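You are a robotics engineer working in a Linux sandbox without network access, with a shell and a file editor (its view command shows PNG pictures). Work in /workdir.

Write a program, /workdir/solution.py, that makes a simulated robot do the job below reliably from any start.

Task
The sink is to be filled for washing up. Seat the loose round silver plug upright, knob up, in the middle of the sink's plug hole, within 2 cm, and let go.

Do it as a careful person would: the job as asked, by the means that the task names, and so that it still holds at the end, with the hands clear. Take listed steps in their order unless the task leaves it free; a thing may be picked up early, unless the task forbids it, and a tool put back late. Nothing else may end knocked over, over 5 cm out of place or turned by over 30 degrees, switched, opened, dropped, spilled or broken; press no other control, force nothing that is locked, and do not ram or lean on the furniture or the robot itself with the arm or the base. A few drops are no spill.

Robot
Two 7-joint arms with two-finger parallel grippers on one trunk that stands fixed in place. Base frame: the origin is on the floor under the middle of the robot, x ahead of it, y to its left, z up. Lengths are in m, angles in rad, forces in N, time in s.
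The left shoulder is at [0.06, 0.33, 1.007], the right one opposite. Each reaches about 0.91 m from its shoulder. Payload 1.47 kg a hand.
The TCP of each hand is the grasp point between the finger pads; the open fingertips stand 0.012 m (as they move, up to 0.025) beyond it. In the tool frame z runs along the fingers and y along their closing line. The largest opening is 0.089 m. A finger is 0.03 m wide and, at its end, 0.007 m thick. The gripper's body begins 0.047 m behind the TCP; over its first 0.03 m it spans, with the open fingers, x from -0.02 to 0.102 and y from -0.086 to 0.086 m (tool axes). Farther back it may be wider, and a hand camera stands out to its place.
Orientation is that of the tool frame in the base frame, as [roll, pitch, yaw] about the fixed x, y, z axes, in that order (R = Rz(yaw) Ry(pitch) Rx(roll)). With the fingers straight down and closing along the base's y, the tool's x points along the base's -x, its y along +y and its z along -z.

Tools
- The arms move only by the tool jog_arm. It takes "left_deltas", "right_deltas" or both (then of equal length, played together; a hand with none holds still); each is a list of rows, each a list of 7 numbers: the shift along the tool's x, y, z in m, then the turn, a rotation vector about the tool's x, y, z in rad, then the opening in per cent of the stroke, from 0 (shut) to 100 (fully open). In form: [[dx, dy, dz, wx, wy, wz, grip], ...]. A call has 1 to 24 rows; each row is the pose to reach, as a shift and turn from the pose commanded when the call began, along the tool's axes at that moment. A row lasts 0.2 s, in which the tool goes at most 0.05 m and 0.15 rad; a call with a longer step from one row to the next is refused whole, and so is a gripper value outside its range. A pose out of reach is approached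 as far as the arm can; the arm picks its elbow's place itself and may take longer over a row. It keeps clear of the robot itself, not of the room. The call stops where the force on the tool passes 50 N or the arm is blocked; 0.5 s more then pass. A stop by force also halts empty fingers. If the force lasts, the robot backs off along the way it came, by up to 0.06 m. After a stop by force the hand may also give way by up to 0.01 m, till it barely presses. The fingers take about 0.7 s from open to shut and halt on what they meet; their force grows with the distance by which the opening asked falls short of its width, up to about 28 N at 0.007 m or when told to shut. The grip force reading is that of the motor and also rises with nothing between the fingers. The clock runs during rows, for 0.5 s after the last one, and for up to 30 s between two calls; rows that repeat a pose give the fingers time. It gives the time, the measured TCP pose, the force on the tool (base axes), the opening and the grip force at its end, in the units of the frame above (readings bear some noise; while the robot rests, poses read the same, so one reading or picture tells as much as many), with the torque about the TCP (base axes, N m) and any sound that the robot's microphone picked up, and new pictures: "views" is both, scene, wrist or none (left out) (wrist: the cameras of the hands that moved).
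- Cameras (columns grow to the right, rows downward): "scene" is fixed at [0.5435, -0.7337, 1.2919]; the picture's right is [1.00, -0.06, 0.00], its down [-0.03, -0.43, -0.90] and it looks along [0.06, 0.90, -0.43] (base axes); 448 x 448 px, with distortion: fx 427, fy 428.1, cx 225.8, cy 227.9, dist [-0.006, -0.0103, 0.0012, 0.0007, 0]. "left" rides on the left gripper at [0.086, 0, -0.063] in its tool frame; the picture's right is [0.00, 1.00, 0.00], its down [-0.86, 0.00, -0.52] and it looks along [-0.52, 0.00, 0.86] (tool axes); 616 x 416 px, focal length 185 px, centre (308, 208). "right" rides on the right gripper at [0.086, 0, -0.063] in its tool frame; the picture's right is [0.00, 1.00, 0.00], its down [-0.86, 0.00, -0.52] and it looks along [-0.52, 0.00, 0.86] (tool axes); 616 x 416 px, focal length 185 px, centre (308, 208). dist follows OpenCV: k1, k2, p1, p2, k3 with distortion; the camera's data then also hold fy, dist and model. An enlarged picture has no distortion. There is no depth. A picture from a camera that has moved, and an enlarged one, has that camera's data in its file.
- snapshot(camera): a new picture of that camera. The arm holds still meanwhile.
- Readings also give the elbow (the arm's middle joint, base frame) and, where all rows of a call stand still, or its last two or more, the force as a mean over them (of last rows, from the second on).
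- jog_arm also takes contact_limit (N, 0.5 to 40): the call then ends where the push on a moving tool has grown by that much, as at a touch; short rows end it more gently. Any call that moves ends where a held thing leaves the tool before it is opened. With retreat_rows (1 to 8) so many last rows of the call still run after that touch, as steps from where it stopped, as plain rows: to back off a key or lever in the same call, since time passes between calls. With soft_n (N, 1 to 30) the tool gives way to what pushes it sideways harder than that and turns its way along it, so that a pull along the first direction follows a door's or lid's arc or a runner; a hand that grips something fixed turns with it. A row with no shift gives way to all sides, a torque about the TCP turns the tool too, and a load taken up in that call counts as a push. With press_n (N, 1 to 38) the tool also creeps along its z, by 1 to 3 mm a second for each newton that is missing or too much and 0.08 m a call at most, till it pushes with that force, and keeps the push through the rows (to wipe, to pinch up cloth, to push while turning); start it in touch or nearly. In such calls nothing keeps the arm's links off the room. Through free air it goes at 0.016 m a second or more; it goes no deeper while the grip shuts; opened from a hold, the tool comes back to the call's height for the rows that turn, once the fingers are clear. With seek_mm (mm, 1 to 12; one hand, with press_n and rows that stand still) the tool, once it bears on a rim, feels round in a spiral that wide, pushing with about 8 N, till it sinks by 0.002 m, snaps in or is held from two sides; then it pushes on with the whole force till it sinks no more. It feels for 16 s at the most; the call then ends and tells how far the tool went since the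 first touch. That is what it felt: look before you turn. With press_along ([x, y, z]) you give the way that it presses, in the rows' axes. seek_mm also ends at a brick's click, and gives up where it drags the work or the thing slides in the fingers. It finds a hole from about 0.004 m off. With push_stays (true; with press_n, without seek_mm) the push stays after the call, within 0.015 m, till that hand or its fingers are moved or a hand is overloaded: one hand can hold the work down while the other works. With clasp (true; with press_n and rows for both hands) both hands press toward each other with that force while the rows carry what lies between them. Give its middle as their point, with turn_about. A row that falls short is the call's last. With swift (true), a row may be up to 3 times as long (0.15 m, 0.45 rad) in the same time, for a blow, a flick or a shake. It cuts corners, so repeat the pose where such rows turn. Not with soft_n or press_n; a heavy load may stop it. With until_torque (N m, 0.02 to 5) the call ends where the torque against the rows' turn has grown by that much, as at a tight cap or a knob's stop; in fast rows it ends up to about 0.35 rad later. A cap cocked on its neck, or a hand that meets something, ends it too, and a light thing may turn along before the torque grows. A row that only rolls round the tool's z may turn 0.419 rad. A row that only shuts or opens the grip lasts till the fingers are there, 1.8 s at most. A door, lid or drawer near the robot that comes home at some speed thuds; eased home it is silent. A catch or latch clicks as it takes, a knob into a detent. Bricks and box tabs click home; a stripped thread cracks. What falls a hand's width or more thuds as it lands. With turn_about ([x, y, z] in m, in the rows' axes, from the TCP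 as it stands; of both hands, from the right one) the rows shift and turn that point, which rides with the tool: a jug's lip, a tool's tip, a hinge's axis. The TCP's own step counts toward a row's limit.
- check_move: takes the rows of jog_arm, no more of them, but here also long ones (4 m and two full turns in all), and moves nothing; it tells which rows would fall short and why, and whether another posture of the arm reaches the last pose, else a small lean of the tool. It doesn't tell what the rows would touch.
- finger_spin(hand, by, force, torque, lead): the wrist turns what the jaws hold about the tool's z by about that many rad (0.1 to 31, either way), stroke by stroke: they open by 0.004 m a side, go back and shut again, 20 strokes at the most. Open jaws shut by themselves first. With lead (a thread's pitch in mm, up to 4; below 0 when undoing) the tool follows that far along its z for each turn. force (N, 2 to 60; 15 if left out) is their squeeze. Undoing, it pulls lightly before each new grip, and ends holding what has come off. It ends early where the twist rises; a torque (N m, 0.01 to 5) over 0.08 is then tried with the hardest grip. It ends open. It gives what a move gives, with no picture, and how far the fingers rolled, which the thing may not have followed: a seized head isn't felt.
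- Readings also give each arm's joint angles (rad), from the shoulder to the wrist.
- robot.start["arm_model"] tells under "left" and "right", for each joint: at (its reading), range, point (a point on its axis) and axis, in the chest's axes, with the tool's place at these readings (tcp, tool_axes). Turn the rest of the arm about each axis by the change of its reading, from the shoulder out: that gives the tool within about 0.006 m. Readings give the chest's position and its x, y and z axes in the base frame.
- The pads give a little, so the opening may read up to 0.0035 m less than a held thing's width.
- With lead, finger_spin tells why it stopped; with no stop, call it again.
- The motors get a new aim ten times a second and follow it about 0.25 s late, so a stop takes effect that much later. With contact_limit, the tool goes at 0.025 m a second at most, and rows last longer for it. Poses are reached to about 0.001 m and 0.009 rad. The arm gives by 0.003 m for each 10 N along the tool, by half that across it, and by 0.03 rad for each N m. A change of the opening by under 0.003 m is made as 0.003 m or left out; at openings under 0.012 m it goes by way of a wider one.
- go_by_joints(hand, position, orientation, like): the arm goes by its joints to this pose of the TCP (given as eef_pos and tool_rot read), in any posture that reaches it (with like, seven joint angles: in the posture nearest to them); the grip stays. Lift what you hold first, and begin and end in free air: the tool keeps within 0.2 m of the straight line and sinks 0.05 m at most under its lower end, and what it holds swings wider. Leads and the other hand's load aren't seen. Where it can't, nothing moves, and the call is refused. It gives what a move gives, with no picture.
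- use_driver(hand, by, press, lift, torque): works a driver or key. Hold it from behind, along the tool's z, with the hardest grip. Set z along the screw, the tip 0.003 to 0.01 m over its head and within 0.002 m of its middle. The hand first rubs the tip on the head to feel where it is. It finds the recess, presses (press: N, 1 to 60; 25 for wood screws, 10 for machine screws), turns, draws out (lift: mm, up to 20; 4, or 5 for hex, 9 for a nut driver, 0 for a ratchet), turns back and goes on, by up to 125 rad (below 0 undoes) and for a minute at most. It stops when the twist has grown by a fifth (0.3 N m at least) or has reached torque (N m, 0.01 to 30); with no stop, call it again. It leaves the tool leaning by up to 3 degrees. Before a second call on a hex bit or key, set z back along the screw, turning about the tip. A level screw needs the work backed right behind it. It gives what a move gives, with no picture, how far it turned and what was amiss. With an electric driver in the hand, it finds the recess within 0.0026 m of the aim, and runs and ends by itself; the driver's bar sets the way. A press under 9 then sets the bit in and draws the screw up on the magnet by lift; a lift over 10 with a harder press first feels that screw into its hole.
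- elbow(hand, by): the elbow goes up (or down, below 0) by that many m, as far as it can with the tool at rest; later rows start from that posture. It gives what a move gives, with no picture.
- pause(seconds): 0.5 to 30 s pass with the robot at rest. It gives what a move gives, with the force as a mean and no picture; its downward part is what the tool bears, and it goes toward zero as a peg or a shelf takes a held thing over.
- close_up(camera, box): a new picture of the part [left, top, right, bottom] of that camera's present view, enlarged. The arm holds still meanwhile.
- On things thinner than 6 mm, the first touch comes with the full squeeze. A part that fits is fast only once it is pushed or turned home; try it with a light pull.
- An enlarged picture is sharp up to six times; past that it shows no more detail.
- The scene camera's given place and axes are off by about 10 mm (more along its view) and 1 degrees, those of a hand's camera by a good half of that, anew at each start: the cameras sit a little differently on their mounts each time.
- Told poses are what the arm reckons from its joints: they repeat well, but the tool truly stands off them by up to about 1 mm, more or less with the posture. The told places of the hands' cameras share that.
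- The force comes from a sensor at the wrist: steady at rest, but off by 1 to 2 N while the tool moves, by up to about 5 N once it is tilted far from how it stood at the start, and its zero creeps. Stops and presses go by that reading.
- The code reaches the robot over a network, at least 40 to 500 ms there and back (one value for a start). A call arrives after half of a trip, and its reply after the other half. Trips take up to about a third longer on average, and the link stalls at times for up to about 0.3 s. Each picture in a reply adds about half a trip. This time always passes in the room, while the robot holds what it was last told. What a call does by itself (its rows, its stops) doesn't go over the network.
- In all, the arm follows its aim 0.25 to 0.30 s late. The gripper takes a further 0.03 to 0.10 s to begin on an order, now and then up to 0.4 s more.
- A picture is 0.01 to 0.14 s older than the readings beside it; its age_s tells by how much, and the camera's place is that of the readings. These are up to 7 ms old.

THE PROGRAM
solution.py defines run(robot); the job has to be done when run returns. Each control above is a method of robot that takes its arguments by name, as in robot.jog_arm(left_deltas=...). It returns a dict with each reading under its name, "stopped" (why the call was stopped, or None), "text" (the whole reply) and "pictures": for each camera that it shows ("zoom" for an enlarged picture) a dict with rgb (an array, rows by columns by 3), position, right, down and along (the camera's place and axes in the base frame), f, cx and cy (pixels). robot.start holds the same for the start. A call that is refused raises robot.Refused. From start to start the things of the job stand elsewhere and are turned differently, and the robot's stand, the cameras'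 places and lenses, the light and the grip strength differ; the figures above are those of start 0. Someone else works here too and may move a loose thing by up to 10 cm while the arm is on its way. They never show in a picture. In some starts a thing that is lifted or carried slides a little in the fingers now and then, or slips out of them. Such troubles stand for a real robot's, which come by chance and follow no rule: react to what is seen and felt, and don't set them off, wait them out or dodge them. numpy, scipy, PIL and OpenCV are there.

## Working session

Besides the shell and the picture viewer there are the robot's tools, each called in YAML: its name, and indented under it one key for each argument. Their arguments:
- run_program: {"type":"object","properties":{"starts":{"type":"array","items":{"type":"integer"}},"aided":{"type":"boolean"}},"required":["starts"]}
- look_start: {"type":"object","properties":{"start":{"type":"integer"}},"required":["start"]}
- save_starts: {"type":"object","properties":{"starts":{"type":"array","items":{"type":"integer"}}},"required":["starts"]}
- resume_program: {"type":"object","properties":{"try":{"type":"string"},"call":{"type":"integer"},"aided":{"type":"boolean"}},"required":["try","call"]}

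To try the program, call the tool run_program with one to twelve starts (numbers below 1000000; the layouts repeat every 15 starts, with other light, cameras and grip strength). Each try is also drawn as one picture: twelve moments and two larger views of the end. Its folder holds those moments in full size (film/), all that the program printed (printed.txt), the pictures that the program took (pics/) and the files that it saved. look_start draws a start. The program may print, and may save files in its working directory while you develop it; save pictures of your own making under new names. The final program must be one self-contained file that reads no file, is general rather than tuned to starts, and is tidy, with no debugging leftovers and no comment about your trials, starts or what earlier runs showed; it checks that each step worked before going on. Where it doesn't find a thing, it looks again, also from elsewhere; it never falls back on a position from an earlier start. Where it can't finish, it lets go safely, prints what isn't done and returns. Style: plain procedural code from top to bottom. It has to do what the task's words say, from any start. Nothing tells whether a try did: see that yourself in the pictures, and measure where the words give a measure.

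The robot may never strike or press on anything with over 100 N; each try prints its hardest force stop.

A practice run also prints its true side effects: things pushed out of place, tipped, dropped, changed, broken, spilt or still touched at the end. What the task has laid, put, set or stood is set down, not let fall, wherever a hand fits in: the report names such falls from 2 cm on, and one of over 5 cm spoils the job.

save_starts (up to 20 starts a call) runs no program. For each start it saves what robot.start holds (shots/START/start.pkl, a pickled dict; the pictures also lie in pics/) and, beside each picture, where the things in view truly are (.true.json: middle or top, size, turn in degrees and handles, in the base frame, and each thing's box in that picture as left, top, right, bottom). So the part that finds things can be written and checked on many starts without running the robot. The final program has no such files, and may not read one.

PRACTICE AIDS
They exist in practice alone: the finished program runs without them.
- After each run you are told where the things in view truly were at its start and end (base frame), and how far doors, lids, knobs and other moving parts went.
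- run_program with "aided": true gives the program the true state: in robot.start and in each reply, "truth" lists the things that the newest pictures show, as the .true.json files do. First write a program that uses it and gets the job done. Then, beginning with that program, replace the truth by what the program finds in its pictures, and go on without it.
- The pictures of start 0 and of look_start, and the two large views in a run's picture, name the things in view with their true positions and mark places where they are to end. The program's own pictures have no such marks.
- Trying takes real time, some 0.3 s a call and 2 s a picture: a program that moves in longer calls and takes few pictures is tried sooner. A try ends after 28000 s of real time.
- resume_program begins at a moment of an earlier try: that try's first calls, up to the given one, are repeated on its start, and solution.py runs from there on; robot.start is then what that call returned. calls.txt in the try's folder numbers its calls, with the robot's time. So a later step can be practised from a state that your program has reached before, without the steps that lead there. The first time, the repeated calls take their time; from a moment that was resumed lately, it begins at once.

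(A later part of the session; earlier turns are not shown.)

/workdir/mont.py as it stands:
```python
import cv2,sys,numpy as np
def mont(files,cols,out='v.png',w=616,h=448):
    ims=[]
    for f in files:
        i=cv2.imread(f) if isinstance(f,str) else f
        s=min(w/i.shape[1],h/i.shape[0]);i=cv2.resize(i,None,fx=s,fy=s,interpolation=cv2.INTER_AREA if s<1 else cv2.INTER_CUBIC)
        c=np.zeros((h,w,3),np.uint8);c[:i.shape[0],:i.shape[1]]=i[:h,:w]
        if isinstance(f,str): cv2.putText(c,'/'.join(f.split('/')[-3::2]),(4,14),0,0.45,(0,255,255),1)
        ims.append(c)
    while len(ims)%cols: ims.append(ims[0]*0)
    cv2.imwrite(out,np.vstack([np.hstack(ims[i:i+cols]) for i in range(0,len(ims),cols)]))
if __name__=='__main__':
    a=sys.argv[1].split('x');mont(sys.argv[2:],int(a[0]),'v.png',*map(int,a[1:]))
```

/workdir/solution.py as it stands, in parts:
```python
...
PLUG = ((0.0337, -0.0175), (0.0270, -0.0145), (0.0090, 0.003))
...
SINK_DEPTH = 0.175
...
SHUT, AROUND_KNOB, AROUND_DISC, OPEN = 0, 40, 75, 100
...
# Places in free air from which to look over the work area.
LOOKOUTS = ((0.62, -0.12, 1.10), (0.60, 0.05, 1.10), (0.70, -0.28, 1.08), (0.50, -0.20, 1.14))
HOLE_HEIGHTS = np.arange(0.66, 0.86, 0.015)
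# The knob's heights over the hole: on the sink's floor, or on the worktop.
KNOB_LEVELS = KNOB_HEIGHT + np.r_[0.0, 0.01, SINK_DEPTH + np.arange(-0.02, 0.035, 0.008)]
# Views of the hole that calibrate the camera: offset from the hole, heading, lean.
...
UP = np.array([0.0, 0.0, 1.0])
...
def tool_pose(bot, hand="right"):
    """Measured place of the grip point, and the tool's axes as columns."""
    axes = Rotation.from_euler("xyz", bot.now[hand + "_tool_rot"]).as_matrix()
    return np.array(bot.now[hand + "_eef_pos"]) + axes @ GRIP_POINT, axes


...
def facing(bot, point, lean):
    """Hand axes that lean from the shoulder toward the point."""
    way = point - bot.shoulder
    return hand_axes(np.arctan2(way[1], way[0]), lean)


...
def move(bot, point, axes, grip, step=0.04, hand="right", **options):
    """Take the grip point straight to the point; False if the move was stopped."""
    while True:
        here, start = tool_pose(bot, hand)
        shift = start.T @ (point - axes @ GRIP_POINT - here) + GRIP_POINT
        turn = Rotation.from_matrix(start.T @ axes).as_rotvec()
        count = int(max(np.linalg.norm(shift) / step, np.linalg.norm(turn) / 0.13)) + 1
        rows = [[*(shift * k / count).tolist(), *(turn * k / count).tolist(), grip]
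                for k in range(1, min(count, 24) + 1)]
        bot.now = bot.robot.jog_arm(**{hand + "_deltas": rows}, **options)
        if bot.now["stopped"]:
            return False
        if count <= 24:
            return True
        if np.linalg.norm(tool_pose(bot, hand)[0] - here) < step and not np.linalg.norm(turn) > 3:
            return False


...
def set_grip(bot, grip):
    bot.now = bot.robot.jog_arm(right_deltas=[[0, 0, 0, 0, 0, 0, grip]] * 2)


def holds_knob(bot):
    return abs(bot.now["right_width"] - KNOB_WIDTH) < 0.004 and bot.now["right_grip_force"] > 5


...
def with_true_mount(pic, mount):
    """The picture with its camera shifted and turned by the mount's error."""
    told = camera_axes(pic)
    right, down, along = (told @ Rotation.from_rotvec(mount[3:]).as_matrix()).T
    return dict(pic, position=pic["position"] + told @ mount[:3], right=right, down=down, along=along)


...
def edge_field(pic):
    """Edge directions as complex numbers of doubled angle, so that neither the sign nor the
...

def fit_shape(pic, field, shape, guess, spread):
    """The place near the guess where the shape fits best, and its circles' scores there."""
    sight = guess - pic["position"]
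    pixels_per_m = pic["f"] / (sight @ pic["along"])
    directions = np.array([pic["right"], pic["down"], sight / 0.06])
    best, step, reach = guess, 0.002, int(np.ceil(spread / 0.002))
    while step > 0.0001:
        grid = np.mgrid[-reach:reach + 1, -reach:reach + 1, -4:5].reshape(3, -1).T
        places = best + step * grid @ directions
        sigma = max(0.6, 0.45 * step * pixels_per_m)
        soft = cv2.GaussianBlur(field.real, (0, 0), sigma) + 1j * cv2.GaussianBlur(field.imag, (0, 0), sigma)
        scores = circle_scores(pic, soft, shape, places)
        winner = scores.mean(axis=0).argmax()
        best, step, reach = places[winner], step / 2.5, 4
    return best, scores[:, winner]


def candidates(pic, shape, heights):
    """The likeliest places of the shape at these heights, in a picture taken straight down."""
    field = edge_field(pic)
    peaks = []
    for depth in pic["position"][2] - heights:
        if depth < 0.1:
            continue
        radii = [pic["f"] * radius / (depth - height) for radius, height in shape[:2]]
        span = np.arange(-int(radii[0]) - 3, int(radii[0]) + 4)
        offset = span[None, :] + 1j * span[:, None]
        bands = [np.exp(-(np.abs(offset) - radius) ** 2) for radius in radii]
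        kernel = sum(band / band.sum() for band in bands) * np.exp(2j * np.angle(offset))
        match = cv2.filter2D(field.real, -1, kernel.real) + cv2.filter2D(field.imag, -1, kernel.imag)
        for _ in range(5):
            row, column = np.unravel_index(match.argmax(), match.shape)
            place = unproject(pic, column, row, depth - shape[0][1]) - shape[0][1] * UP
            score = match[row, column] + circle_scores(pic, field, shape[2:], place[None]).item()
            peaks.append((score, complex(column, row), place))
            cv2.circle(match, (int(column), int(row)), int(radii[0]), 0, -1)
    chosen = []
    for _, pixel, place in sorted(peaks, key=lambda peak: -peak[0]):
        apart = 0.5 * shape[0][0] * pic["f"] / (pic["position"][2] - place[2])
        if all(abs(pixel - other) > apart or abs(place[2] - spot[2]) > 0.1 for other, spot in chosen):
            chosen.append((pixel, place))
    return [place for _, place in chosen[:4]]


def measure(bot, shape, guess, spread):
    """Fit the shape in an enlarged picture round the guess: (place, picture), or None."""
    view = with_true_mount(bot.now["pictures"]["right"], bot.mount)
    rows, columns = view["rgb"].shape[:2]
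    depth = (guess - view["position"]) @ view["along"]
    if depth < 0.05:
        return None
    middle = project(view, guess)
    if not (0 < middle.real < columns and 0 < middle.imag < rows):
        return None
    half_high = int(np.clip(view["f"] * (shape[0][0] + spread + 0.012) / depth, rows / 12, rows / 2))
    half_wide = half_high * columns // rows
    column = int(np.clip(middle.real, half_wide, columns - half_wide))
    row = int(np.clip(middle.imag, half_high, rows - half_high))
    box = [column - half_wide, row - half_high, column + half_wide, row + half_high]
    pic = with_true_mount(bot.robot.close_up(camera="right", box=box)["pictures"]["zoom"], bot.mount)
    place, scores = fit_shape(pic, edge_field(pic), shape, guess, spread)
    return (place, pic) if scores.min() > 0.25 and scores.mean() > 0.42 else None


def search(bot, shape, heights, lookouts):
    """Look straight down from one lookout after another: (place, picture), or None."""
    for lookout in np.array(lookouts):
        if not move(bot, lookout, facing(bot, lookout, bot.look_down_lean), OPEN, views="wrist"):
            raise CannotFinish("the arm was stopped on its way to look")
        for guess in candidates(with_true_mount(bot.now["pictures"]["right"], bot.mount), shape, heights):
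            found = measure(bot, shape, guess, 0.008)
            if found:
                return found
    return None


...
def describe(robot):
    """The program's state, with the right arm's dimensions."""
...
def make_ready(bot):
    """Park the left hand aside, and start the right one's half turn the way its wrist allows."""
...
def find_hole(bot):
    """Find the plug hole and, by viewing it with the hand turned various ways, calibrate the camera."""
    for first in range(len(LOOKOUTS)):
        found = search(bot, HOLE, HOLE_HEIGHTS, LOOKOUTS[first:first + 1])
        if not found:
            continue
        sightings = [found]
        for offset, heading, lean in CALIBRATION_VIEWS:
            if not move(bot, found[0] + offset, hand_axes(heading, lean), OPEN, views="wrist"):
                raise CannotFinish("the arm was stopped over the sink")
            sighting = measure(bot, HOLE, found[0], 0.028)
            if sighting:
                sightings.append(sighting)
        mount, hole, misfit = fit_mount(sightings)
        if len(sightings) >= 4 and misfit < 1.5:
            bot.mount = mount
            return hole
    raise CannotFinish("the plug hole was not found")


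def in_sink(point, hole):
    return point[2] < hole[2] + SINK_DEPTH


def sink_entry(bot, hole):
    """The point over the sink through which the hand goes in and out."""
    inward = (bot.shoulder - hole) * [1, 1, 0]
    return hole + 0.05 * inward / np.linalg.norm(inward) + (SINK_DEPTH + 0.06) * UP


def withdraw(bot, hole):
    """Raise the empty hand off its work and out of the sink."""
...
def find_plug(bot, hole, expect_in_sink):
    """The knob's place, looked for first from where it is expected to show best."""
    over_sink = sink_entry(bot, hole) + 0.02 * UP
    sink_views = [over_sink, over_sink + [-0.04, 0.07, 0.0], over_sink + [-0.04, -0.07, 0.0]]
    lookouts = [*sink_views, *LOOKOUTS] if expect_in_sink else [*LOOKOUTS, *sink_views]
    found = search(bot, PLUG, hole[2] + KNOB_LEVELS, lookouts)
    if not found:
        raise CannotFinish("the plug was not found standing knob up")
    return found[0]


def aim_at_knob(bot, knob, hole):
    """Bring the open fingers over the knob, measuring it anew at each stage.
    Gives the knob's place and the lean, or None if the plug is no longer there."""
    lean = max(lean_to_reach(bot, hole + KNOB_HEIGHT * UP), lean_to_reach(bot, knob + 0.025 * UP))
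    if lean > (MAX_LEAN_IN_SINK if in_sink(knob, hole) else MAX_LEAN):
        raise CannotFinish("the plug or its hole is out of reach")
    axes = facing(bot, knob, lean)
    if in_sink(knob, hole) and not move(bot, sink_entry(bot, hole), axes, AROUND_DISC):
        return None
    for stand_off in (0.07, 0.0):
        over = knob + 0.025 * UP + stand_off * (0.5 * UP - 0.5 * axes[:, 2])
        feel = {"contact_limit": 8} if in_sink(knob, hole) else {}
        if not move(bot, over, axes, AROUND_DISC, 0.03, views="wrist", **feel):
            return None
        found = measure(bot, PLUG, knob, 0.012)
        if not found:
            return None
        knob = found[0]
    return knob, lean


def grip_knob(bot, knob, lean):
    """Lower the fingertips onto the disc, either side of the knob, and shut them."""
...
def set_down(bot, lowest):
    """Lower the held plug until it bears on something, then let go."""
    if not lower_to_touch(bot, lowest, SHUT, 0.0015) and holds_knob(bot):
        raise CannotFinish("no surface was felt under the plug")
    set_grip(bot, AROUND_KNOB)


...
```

```bash
cd /workdir; cp solution.py core.py; cat > dev_tail.py <<'E'


import pickle
LOG=[]
def _truth(bot):
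    for t in bot.now['truth']:
        if t['name']=='plug': return np.array(t['handles'][0]),t['tilt']
    return None,None
def run(robot):
    bot=describe(robot);make_ready(bot);hole=find_hole(bot);print('hole',hole.round(4),bot.mount.round(4))
    rng=np.random.default_rng(int(robot.start['right_eef_pos'][2]*1e4))
    def shots(views):
        for v in np.array(views):
            move(bot,v,facing(bot,v,bot.look_down_lean),OPEN,views='wrist');k,tl=_truth(bot)
            pic=with_true_mount(bot.now['pictures']['right'],bot.mount)
            m=measure(bot,PLUG,k,0.008) if k is not None else None
            LOG.append(dict(pic=pic,knob=k,tilt=tl,hole=hole,zoom=m))
            print('shot',k,tl,None if m is None else ((m[0]-k)*1000).round(1))
        return k
    try:
        over=sink_entry(bot,hole)+0.02*UP
        knob=shots(LOOKOUTS[:1])
        spots=[hole+[rng.uniform(-0.26,-0.07),rng.uniform(0.33,0.38),0.194], hole+[rng.uniform(-0.09,0.0),rng.uniform(-0.1,0.1),0.0235], hole+[rng.uniform(-0.04,0.0),rng.uniform(-0.04,0.04),0.0235],None]
        for spot in spots:
            for k in range(3):
                aim=aim_at_knob(bot,knob,hole)
                if aim and grip_knob(bot,*aim):
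                    p,R=tool_pose(bot)
                    move(bot,p+0.04*UP,R,0,0.012)
                    if holds_knob(bot): break
                print('retry',aim,bot.now['stopped']);withdraw(bot,hole);knob=shots([over])
            else: return
            if spot is None:
                move(bot,sink_entry(bot,hole),R,0);move(bot,sink_entry(bot,hole)+[-0.05,rng.uniform(0.05,0.2),0],R,0);set_grip(bot,60);robot.pause(seconds=2)
            else:
                if in_sink(spot,hole) and not in_sink(p,hole): move(bot,sink_entry(bot,hole),facing(bot,hole,aim[1]),0)
                move(bot,spot+0.025*UP,facing(bot,spot,aim[1]),0,0.03);set_down(bot,spot[2]-0.012);withdraw(bot,hole)
            knob=shots([over,LOOKOUTS[0]] if spot is None or in_sink(spot,hole) else LOOKOUTS[:2])
    finally: pickle.dump(LOG,open('spots.pkl','wb'))
E
cat core.py dev_tail.py > solution.py
cat > off3.py <<'E'
import pickle,glob,numpy as np,cv2
import core as S
np.set_printoptions(suppress=True,linewidth=200)
for d in sorted(glob.glob('runs/005*')):
    L=pickle.load(open(d+'/log.pkl','rb'));sg=[]
    for tag,r in L:
        if tag.startswith('zhole'):
            pic=r['pictures']['zoom'];h=np.array([t['top'] for t in r['truth'] if 'hole' in t['name']][0]);f=S.edge_field(pic)
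            h=S.fit_shape(pic,f,S.HOLE,h,0.028)[0]
            for dz in(0.0235,0.19):
                g=pic['position']+(h-pic['position'])*(h[2]+dz-0.0175-pic['position'][2])/(h[2]-pic['position'][2])+[0,0,0.0175]
                c,s=S.fit_shape(pic,f,S.PLUG,g,0.008)
                if s.min()>0.15: print(d,tag,dz,((c-h)*1000).round(0),s.round(2))
E
python3 off3.py
```

```text
runs/005_start0 zhole0 0.0235 [-28.  20.  91.] [0.6  0.81 0.24]
runs/005_start0 zhole1 0.19 [-27.   1. 160.] [0.17 0.19 0.35]
runs/005_start0 zhole2 0.0235 [-22.  -1.  81.] [0.75 0.55 0.22]
runs/005_start1 zhole0 0.0235 [-26.  25.  80.] [0.45 0.83 0.22]
runs/005_start1 zhole0 0.19 [-50.  51. 139.] [0.24 0.53 0.34]
runs/005_start1 zhole2 0.0235 [-22.  -2.  76.] [0.77 0.56 0.23]
runs/005_start2 zhole0 0.0235 [-29.  21.  93.] [0.62 0.79 0.27]
runs/005_start2 zhole0 0.19 [-46.  32. 141.] [0.88 0.62 0.2 ]
runs/005_start2 zhole1 0.19 [-25.   2. 159.] [0.2  0.18 0.36]
runs/005_start3 zhole0 0.0235 [-32.  32. 103.] [0.63 0.68 0.19]
runs/005_start3 zhole2 0.0235 [-21.  -1.  83.] [0.79 0.55 0.17]
runs/005_start3 zhole4 0.19 [-30.   3. 162.] [0.16 0.16 0.33]
runs/005_start4 zhole0 0.0235 [-25.  27.  89.] [0.57 0.74 0.21]
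runs/005_start4 zhole1 0.19 [-23.   1. 162.] [0.18 0.17 0.28]
runs/005_start4 zhole2 0.0235 [-20.  -1.  79.] [0.79 0.57 0.17]
runs/005_start4 zhole2 0.19 [-49.  -7. 152.] [0.18 0.33 0.31]
runs/005_start4 zhole4 0.19 [-31.   5. 165.] [0.16 0.17 0.32]
runs/005_start5 zhole0 0.0235 [-42.  19.  96.] [0.48 0.48 0.4 ]
runs/005_start5 zhole1 0.19 [-30.   1. 164.] [0.16 0.17 0.34]
runs/005_start5 zhole2 0.0235 [-20.  -1.  79.] [0.76 0.57 0.21]
runs/005_start5 zhole2 0.19 [-49.   9. 154.] [0.19 0.27 0.33]
runs/005_start5 zhole4 0.19 [-29.   3. 162.] [0.16 0.17 0.32]
runs/005_start6 zhole0 0.0235 [-34.  23. 104.] [0.65 0.64 0.35]
runs/005_start6 zhole0 0.19 [-43.  31. 137.] [0.85 0.54 0.18]
runs/005_start6 zhole2 0.0235 [-19.  -1.  76.] [0.78 0.57 0.17]
runs/005_start7 zhole0 0.0235 [-39.  21. 114.] [0.71 0.61 0.32]
runs/005_start7 zhole0 0.19 [-52.  27. 153.] [0.33 0.67 0.32]
runs/005_start7 zhole1 0.19 [-35.   6. 164.] [0.18 0.16 0.32]
runs/005_start7 zhole2 0.0235 [-23.  -3.  79.] [0.76 0.59 0.24]
runs/005_start7 zhole4 0.19 [-11.  -4. 163.] [0.16 0.19 0.26]
```

run_program:
  starts: [9,10,8,12]
  aided: true

```text
start 9: the program ran to its end; ended at 149 s after 83 calls; force stops 0; side effects: wash sink drain1 plug was dropped, not set down; picture: runs/008_start9/film.png
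truly, at the start (base frame, m): plug middle [0.655, 0.069, 0.925], turned 0.0 degrees; kitchen sink plug hole top [0.823, -0.225, 0.74], turned -90.0 degrees; microwave door middle [0.708, 0.556, 0.991], turned to 0.0 degrees (shut 0.0, open 100.0); microwave power dial middle [0.68, 0.326, 1.044], turned to 180.0 degrees (shut 0.0, open 180.0); microwave timer dial middle [0.68, 0.326, 0.947], turned to -0.0 degrees (shut 0.0, open 300.0)
truly, at the end (base frame, m): plug middle [0.74, -0.142, 0.753], turned -26.0 degrees; kitchen sink plug hole top [0.823, -0.225, 0.74], turned -90.0 degrees; microwave door middle [0.708, 0.556, 0.991], turned to 0.0 degrees (shut 0.0, open 100.0); microwave power dial middle [0.68, 0.326, 1.044], turned to 180.0 degrees (shut 0.0, open 180.0); tap spout middle [0.989, -0.292, 1.182], turned to 60.0 degrees (shut 0.0, open 60.0); microwave timer dial middle [0.68, 0.326, 0.947], turned to -0.0 degrees (shut 0.0, open 300.0)
truly, parts that move: microwave door turns from 0 (shut) to 100 (open) degrees: 0 at the start, 0 to 0 on the way, 0 at the end; microwave power dial turns from 0 (shut) to 180 (open) degrees: 180 at the start, 180 to 180 on the way, 180 at the end; microwave timer dial turns from 0 (shut) to 300 (open) degrees: -0 at the start, -0 to -0 on the way, -0 at the end; tap spout turns from 0 (shut) to 60 (open) degrees: 60 at the start, 60 to 60 on the way, 60 at the end; tap lever turns from 0 (shut) to 40 (open) degrees: 0 at the start, 0 to 0 on the way, 0 at the end; right sink unit sink cupboard door turns from 0 (shut) to 94 (open) degrees: 0 at the start, 0 to 0 on the way, 0 at the end; left sink unit sink cupboard door turns from 0 (shut) to 94 (open) degrees: 0 at the start, 0 to 0 on the way, 0 at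 the end
hole [ 0.8231 -0.2249  0.7401] [ 0.0007 -0.0039  0.002   0.0053 -0.0077 -0.0023]
shot [0.655 0.07  0.934] 3 [ 0.   1.3 -3.9]
shot [0.683 0.085 0.932] 0 [-0.5  0.4 -0.9]
shot [0.683 0.085 0.932] 0 [-0.4 -0.3 -0. ]
shot [ 0.746 -0.229  0.762] 0 [-0.6 -0.3 -0. ]
shot [ 0.746 -0.229  0.762] 0 [-1.7  1.8  6. ]
shot [ 0.793 -0.195  0.762] 0 [-0.9 -0.  -1.1]
shot [ 0.793 -0.195  0.762] 0 [-0.9  1.   2.4]
shot [ 0.74  -0.142  0.762] 0 [ 0.1 -0.8  0.7]
shot [ 0.74  -0.142  0.762] 0 [-0.5 -0.2  1.4]

start 10: the program ran to its end; ended at 188 s after 93 calls; force stops 0; side effects: wash sink drain1 plug was dropped, not set down; picture: runs/008_start10/film.png
truly, at the start (base frame, m): plug middle [0.655, 0.019, 0.925], turned 0.0 degrees; kitchen sink plug hole top [0.823, -0.275, 0.74], turned -90.0 degrees; microwave power dial middle [0.68, 0.276, 1.044], turned to 180.0 degrees (shut 0.0, open 180.0); microwave timer dial middle [0.68, 0.276, 0.947], turned to -0.0 degrees (shut 0.0, open 300.0)
truly, at the end (base frame, m): plug middle [0.735, -0.15, 0.753], turned -47.0 degrees; kitchen sink plug hole top [0.823, -0.275, 0.74], turned -90.0 degrees; microwave power dial middle [0.68, 0.276, 1.044], turned to 180.0 degrees (shut 0.0, open 180.0); microwave door middle [0.708, 0.506, 0.991], turned to 0.0 degrees (shut 0.0, open 100.0); microwave timer dial middle [0.68, 0.276, 0.947], turned to -0.0 degrees (shut 0.0, open 300.0)
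truly, parts that move: microwave power dial turns from 0 (shut) to 180 (open) degrees: 180 at the start, 180 to 180 on the way, 180 at the end; microwave timer dial turns from 0 (shut) to 300 (open) degrees: -0 at the start, -0 to -0 on the way, -0 at the end; microwave door turns from 0 (shut) to 100 (open) degrees: 0 at the start, 0 to 0 on the way, 0 at the end; tap lever turns from 0 (shut) to 40 (open) degrees: 0 at the start, 0 to 0 on the way, 0 at the end; right sink unit sink cupboard door turns from 0 (shut) to 94 (open) degrees: 0 at the start, 0 to 0 on the way, 0 at the end
hole [ 0.8235 -0.2749  0.7399] [-0.0074 -0.0021  0.0032 -0.0019  0.0084 -0.0009]
shot [0.655 0.02  0.934] 3 [-0.1 -0.8 -1.6]
shot [0.69  0.066 0.932] 0 [ 0.4  0.8 -0.6]
shot [0.69  0.066 0.932] 0 [0.  0.4 0.9]
shot [ 0.737 -0.335  0.762] 0 [-0.2  0.5 -0. ]
shot [ 0.737 -0.335  0.762] 0 [ 0.  -0.1 -1.4]
shot [ 0.805 -0.281  0.762] 0 [-0.7  0.  -2. ]
shot [ 0.805 -0.281  0.762] 0 [ 1.2 -0.8 -2.4]
retry None None
shot [ 0.746 -0.357  0.762] 0 [-0.3 -0.2 -0.7]
shot [ 0.735 -0.15   0.762] 0 [ 0.5 -1.5  3.1]
shot [ 0.735 -0.15   0.762] 0 [-0.7  0.5  2.4]

start 8: the program ran to its end; ended at 155 s after 83 calls; force stops 0; side effects: wash sink drain1 plug tipped; wash sink drain1 plug was dropped, not set down; picture: runs/008_start8/film.png
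truly, at the start (base frame, m): plug middle [0.705, 0.069, 0.925], turned 0.0 degrees; kitchen sink plug hole top [0.873, -0.225, 0.74], turned -90.0 degrees; microwave power dial middle [0.73, 0.326, 1.044], turned to 180.0 degrees (shut 0.0, open 180.0); microwave timer dial middle [0.73, 0.326, 0.947], turned to -0.0 degrees (shut 0.0, open 300.0)
truly, at the end (base frame, m): plug middle [0.75, -0.166, 0.753], turned -147.0 degrees; kitchen sink plug hole top [0.873, -0.225, 0.74], turned -90.0 degrees; microwave power dial middle [0.73, 0.326, 1.044], turned to 180.0 degrees (shut 0.0, open 180.0); microwave timer dial middle [0.73, 0.326, 0.947], turned to -0.0 degrees (shut 0.0, open 300.0)
truly, parts that move: microwave power dial turns from 0 (shut) to 180 (open) degrees: 180 at the start, 180 to 180 on the way, 180 at the end; microwave timer dial turns from 0 (shut) to 300 (open) degrees: -0 at the start, -0 to -0 on the way, -0 at the end; tap lever turns from 0 (shut) to 40 (open) degrees: 0 at the start, 0 to 0 on the way, 0 at the end; microwave door turns from 0 (shut) to 100 (open) degrees: 0 at the start, 0 to 0 on the way, 0 at the end; right sink unit sink cupboard door turns from 0 (shut) to 94 (open) degrees: 0 at the start, 0 to 0 on the way, 0 at the end
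hole [ 0.8725 -0.2252  0.7387] [ 0.0045 -0.0031 -0.0043 -0.     -0.0051  0.0007]
shot [0.705 0.07  0.934] 3 [-0.2  1.3 -5. ]
shot [0.63  0.129 0.932] 0 [-1.2 -0.6 -1.5]
shot [0.63  0.129 0.932] 0 [-0.4 -0.9  0. ]
shot [ 0.837 -0.283  0.762] 0 [ 0.  -1.  -1.1]
shot [ 0.837 -0.283  0.762] 0 [ 0.6 -1.  -2.4]
shot [ 0.865 -0.257  0.762] 0 [-1.6 -0.9 -3.3]
shot [ 0.865 -0.257  0.762] 0 [-0.2 -1.1 -3.6]
shot [ 0.75  -0.166  0.744] 180 None
shot [ 0.75  -0.166  0.744] 180 None

start 12: the program ran to its end; ended at 186 s after 84 calls; force stops 0; side effects: wash sink drain1 plug tipped; wash sink drain1 plug was dropped, not set down; picture: runs/008_start12/film.png
truly, at the start (base frame, m): plug middle [0.655, 0.069, 0.925], turned 0.0 degrees; kitchen sink plug hole top [0.823, -0.225, 0.74], turned -90.0 degrees; microwave power dial middle [0.68, 0.326, 1.044], turned to 180.0 degrees (shut 0.0, open 180.0); microwave timer dial middle [0.68, 0.326, 0.947], turned to -0.0 degrees (shut 0.0, open 300.0)
truly, at the end (base frame, m): plug middle [0.698, -0.147, 0.757], turned -148.0 degrees; kitchen sink plug hole top [0.823, -0.225, 0.74], turned -90.0 degrees; microwave power dial middle [0.68, 0.326, 1.044], turned to 180.0 degrees (shut 0.0, open 180.0); microwave timer dial middle [0.68, 0.326, 0.947], turned to -0.0 degrees (shut 0.0, open 300.0); microwave door middle [0.708, 0.556, 0.991], turned to 0.0 degrees (shut 0.0, open 100.0)
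truly, parts that move: microwave power dial turns from 0 (shut) to 180 (open) degrees: 180 at the start, 180 to 180 on the way, 180 at the end; microwave timer dial turns from 0 (shut) to 300 (open) degrees: -0 at the start, -0 to -0 on the way, -0 at the end; microwave door turns from 0 (shut) to 100 (open) degrees: 0 at the start, 0 to 0 on the way, 0 at the end; tap spout turns from 0 (shut) to 60 (open) degrees: 60 at the start, 60 to 60 on the way, 60 at the end; tap lever turns from 0 (shut) to 40 (open) degrees: 0 at the start, 0 to 0 on the way, 0 at the end
hole [ 0.8236 -0.2244  0.739 ] [-0.0019 -0.0032  0.0051  0.0072 -0.0055  0.001 ]
shot [0.655 0.07  0.934] 3 [-0.5  1.5 -4.3]
shot [0.68  0.092 0.932] 0 [-0.9  0.5  0. ]
shot [0.68  0.092 0.932] 0 [-0.5  0.7  0. ]
shot [ 0.803 -0.291  0.762] 0 [-0.   0.  -0.7]
shot [ 0.803 -0.291  0.762] 0 [ 1.7 -0.3 -3.3]
shot [ 0.817 -0.209  0.762] 0 [-1.   0.1 -0. ]
shot [ 0.817 -0.209  0.762] 0 [ 1.2 -0.  -3.8]
shot [ 0.703 -0.15   0.75 ] 140 None
shot [ 0.703 -0.15   0.75 ] 140 None
```

```bash
cd /workdir; python3 - <<'E'
s=open('core.py').read()
s=s.replace('''def fit_shape(pic, field, shape, guess, spread):
    """The place near the guess where the shape fits best, and its circles' scores there."""
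    sight = guess - pic["position"]
''','''def fit_shape(pic, shape, guess, aside, above):
    """Where the shape fits best, at most about so far aside of and above or below the guess:
    the place, and the scores of its circles."""
    field = edge_field(pic)
    sight = guess - pic["position"]
''').replace("int(np.ceil(spread / 0.002))","int(np.ceil(aside / 0.002))").replace("-4:5].reshape(3, -1).T\n        places = best + step * grid @ directions\n","-5:6].reshape(3, -1).T\n        places = best + step * grid @ directions\n        places = places[np.abs(places[:, 2] - guess[2]) <= above]\n")
s=s.replace("def measure(bot, shape, guess, spread):","def measure(bot, shape, guess, aside, above):").replace("shape[0][0] + spread + 0.012","shape[0][0] + aside + 0.012").replace("fit_shape(pic, edge_field(pic), shape, guess, spread)","fit_shape(pic, shape, guess, aside, above)")
s=s.replace("scores.min() > 0.25 and scores.mean() > 0.42","scores.min() > 0.3 and scores.mean() > 0.45")
s=s.replace("def search(bot, shape, heights, lookouts):","def search(bot, shape, heights, above, lookouts):").replace("measure(bot, shape, guess, 0.008)","measure(bot, shape, guess, 0.008, above)")
s=s.replace("HOLE_HEIGHTS, LOOKOUTS","HOLE_HEIGHTS, 0.09, LOOKOUTS").replace("KNOB_LEVELS, lookouts","KNOB_LEVELS, 0.02, lookouts").replace("found[0], 0.028)","found[0], 0.028, 0.04)").replace("knob, 0.012)\n","knob, 0.012, 0.015)\n")
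s=s.replace("np.r_[0.0, 0.01, SINK_DEPTH + np.arange(-0.02, 0.035, 0.008)]","np.r_[0.0, 0.008, SINK_DEPTH + np.array([-0.014, -0.006, 0.002])]")
open('core.py','w').write(s)
E
cat > off4.py <<'E'
import pickle,glob,numpy as np,cv2
import core as S
from mont import mont
np.set_printoptions(suppress=True,linewidth=200)
ims=[]
for d in sorted(glob.glob('runs/008*')):
    for e in pickle.load(open(d+'/spots.pkl','rb')):
        c=S.candidates(e['pic'],S.PLUG,e['hole'][2]+S.KNOB_LEVELS);k=e['knob']
        rank=[i for i,x in enumerate(c) if np.linalg.norm((x-k)[:2])<0.015 and abs(x-k)[2]<0.025]
        sc=None
        if e['zoom'] and rank:
            p,sc=S.fit_shape(e['zoom'][1],S.PLUG,c[rank[0]],0.008,0.02);sc=(((p-k)*1000).round(1),sc.round(2))
        print(d[-2:],(k-e['hole']).round(3),e['tilt'],'rank',rank,[((c[i]-k)*1000).round(0) for i in rank],sc)
        if e['tilt']>30 or not rank: ims.append(np.ascontiguousarray(e['pic']['rgb'][...,::-1]))
mont(ims[:9],3,'v.png',616,416)
E
python3 off4.py
```

```text
10 [-0.169  0.295  0.194] 3 rank [0] [array([-1., -4.,  5.])] (array([-0.2, -0.7, -1.9]), array([0.83, 0.57, 0.59]))
10 [-0.134  0.341  0.192] 0 rank [1] [array([-0., -5.,  7.])] (array([ 0.4,  0.7, -0.4]), array([0.92, 0.56, 0.79]))
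10 [-0.134  0.341  0.192] 0 rank [1] [array([-1.,  1.,  9.])] (array([0. , 0.4, 0.9]), array([0.84, 0.63, 0.81]))
10 [-0.087 -0.06   0.022] 0 rank [0] [array([-0.,  2.,  2.])] (array([-0.2,  0.5, -0.2]), array([0.73, 0.73, 0.65]))
10 [-0.087 -0.06   0.022] 0 rank [1] [array([-2., 13., 12.])] (array([-0. ,  0. , -1.1]), array([0.68, 0.64, 0.44]))
10 [-0.019 -0.006  0.022] 0 rank [0] [array([-1.,  1.,  1.])] (array([-0.7,  0. , -2. ]), array([0.73, 0.63, 0.67]))
10 [-0.019 -0.006  0.022] 0 rank [0] [array([-2.,  1.,  3.])] (array([ 1.1, -0.6, -1.9]), array([0.78, 0.7 , 0.56]))
10 [-0.078 -0.082  0.022] 0 rank [1] [array([ 1.,  3., 10.])] (array([-0.2, -0.1, -0.7]), array([0.67, 0.61, 0.58]))
10 [-0.089  0.125  0.022] 0 rank [0] [array([ 2., -4.,  8.])] (array([ 0.4, -1.4,  3.1]), array([0.92, 0.95, 0.68]))
10 [-0.089  0.125  0.022] 0 rank [1] [array([-0.,  3., 10.])] (array([-0.7,  0.5,  2.2]), array([0.83, 0.67, 0.58]))
12 [-0.169  0.294  0.195] 3 rank [1] [array([-1.,  3., -2.])] (array([-0.5,  1.4, -3.9]), array([0.67, 0.56, 0.75]))
12 [-0.144  0.316  0.193] 0 rank [1] [array([-1.,  3.,  1.])] (array([-1. ,  0.5,  0. ]), array([0.89, 0.61, 0.77]))
12 [-0.144  0.316  0.193] 0 rank [1] [array([-2., -1.,  8.])] (array([-0.4,  0.7, -0.4]), array([0.95, 0.68, 0.7 ]))
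12 [-0.021 -0.067  0.023] 0 rank [1] [array([-0., -0., -0.])] (array([ 0.1,  0. , -0.8]), array([0.68, 0.47, 0.45]))
12 [-0.021 -0.067  0.023] 0 rank [2] [array([-2.,  4.,  7.])] (array([ 1.7, -0.2, -2.9]), array([0.77, 0.72, 0.52]))
12 [-0.007  0.015  0.023] 0 rank [0] [array([-2.,  1.,  1.])] (array([-1.1,  0.1, -0.1]), array([0.71, 0.66, 0.78]))
12 [-0.007  0.015  0.023] 0 rank [1] [array([-8.,  8.,  8.])] (array([ 1.1,  0.1, -3.4]), array([0.77, 0.72, 0.6 ]))
12 [-0.121  0.074  0.011] 140 rank [1] [array([-9., 11., 12.])] None
12 [-0.121  0.074  0.011] 140 rank [1] [array([-8.,  4., 12.])] None
t8 [-0.168  0.295  0.195] 3 rank [2] [array([-0.,  1., -2.])] (array([-0.2,  1.5, -5.2]), array([0.63, 0.62, 0.75]))
t8 [-0.243  0.354  0.193] 0 rank [1] [array([-2.,  5., -7.])] (array([-1.2, -0.8, -1.5]), array([0.91, 0.72, 0.71]))
t8 [-0.243  0.354  0.193] 0 rank [0] [array([-0., -1., -1.])] (array([-0.3, -0.5, -0.8]), array([0.9 , 0.9 , 0.76]))
t8 [-0.036 -0.058  0.023] 0 rank [1] [array([-0., -1., -0.])] (array([-0. , -0.9, -0.8]), array([0.68, 0.59, 0.53]))
t8 [-0.036 -0.058  0.023] 0 rank [2] [array([ 0., -1., -3.])] (array([ 0.8, -1.1, -2.7]), array([0.82, 0.74, 0.57]))
t8 [-0.008 -0.032  0.023] 0 rank [1] [array([-2., -1., -0.])] (array([-1.6, -0.9, -2.8]), array([0.52, 0.44, 0.64]))
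t8 [-0.008 -0.032  0.023] 0 rank [2] [array([-0., -2., -2.])] (array([-0.3, -0.9, -3.1]), array([0.8 , 0.73, 0.55]))
t8 [-0.123  0.059  0.005] 180 rank [] [] None
t8 [-0.123  0.059  0.005] 180 rank [] [] None
t9 [-0.168  0.295  0.194] 3 rank [3] [array([-0., -9.,  9.])] (array([-0. ,  1.7, -4.7]), array([0.63, 0.55, 0.75]))
t9 [-0.14   0.31   0.192] 0 rank [1] [array([-1.,  1.,  2.])] (array([-0.5,  0.6, -1.3]), array([0.9 , 0.61, 0.78]))
t9 [-0.14   0.31   0.192] 0 rank [0] [array([-2., -1.,  9.])] (array([-0.4, -0.3,  0. ]), array([0.94, 0.7 , 0.73]))
t9 [-0.077 -0.004  0.022] 0 rank [0] [array([-0., -0.,  1.])] (array([-0.6, -0.3, -0.1]), array([0.9 , 0.96, 0.73]))
t9 [-0.077 -0.004  0.022] 0 rank [1] [array([-1.,  2.,  8.])] (array([-1.8,  1.7,  5.9]), array([0.76, 0.66, 0.53]))
t9 [-0.03   0.03   0.022] 0 rank [0] [array([0., 1., 2.])] (array([-0.8,  0.1, -1.2]), array([0.86, 0.9 , 0.68]))
t9 [-0.03   0.03   0.022] 0 rank [0] [array([-6.,  5.,  9.])] (array([-0.7,  0.8,  1.8]), array([0.79, 0.71, 0.46]))
t9 [-0.083  0.083  0.022] 0 rank [0] [array([ 0., -1.,  2.])] (array([ 0.1, -0.8,  1. ]), array([0.91, 0.97, 0.74]))
t9 [-0.083  0.083  0.022] 0 rank [1] [array([-2.,  3.,  9.])] (array([-0.5, -0.1,  1.6]), array([0.91, 0.78, 0.59]))
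```

View /workdir/v.png

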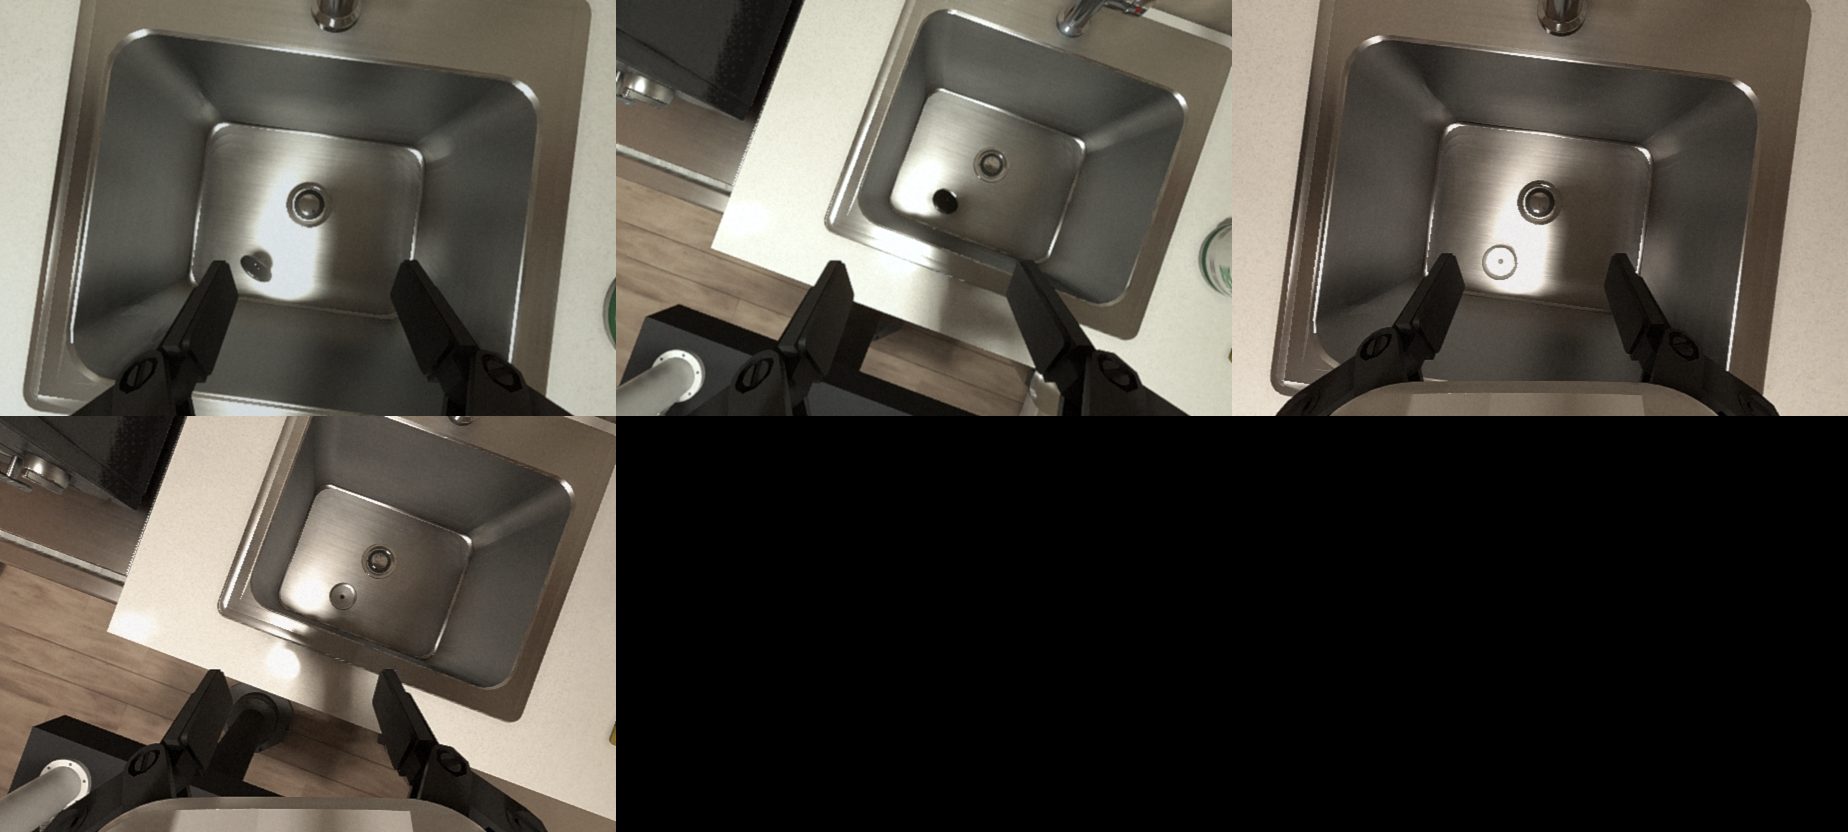

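```bash
cd /workdir; python3 - <<'E'
s=open('core.py').read()
s=s.replace("chosen[:4]","chosen[:6]")
s=s.replace("LOOKOUTS = ((0.62, -0.12, 1.10), (0.60, 0.05, 1.10), (0.70, -0.28, 1.08), (0.50, -0.20, 1.14))","LOOKOUTS = ((0.62, -0.05, 1.10), (0.60, 0.06, 1.08), (0.70, -0.25, 1.08), (0.50, -0.15, 1.14))")
s=s.replace('''        if count <= 24:
            return True
        if np.linalg.norm(tool_pose(bot, hand)[0] - here) < step and not np.linalg.norm(turn) > 3:
            return False
''','''        if count <= 24:
            return True
    return False
''').replace('''False if the move was stopped."""
    while True:''','''False if the move was stopped."""
    for _ in range(6):''')
open('core.py','w').write(s)
E
cat > log_tail.py <<'E'


_TXT=open('log.txt','w')
class _Spy:
    def __init__(s,r): s.r=r;s.start=r.start;s.Refused=r.Refused
    def __getattr__(s,n):
        def f(**k):
            o=getattr(s.r,n)(**k)
            if 'right_eef_pos' in o:
                ex=[l for l in o['text'].split('\n') if not l.startswith(('left_','right_','chest','t:','right joints','left joints'))]
                print(n,len(k.get('right_deltas',[])),o['t'],o['right_eef_pos'],o['right_tool_rot'],'F',o['right_ft_force'],'w',o['right_width'],o['right_grip_force'],o['right_joint angles'],ex,file=_TXT,flush=True)
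                if any('out of reach' in l for l in ex) or any('sound' in l or 'heard' in l for l in ex): print('NOTE',o['t'],str(ex)[:160])
            return o
        return f
def _wrap(name,show):
    g=globals()[name]
    def f(*a,**k):
        o=g(*a,**k);show(a,o);return o
    globals()[name]=f
def _m(a,o): print('measure',len(a[1]),a[2].round(3),None if o is None else o[0].round(4),file=_TXT,flush=True)
_wrap('measure',_m)
_wrap('fit_shape',lambda a,o:print('  fit',o[1].round(2),file=_TXT,flush=True))
_wrap('find_hole',lambda a,o:print('hole',o.round(4),end='; '))
_wrap('find_plug',lambda a,o:print('plug',o.round(4),end='; '))
_wrap('grip_knob',lambda a,o:print('grip',o,a[1].round(4),'dz %.1f lean %.1f'%((tool_pose(a[0])[0][2]-a[1][2])*1000,np.degrees(a[2])),a[0].now['right_width'],end='; '))
_wrap('carry',lambda a,o:print('carry',o,a[0].now['t'],'' if o else tool_pose(a[0])[0].round(3),end='; '))
_wrap('set_down',lambda a,o:print('seat dz %.1f'%((tool_pose(a[0])[0][2]-0.7635)*1000),end='; '))
_run=run
def run(robot): _run(_Spy(robot))
E
cat core.py log_tail.py > solution.py
```

```text
(no output)
```

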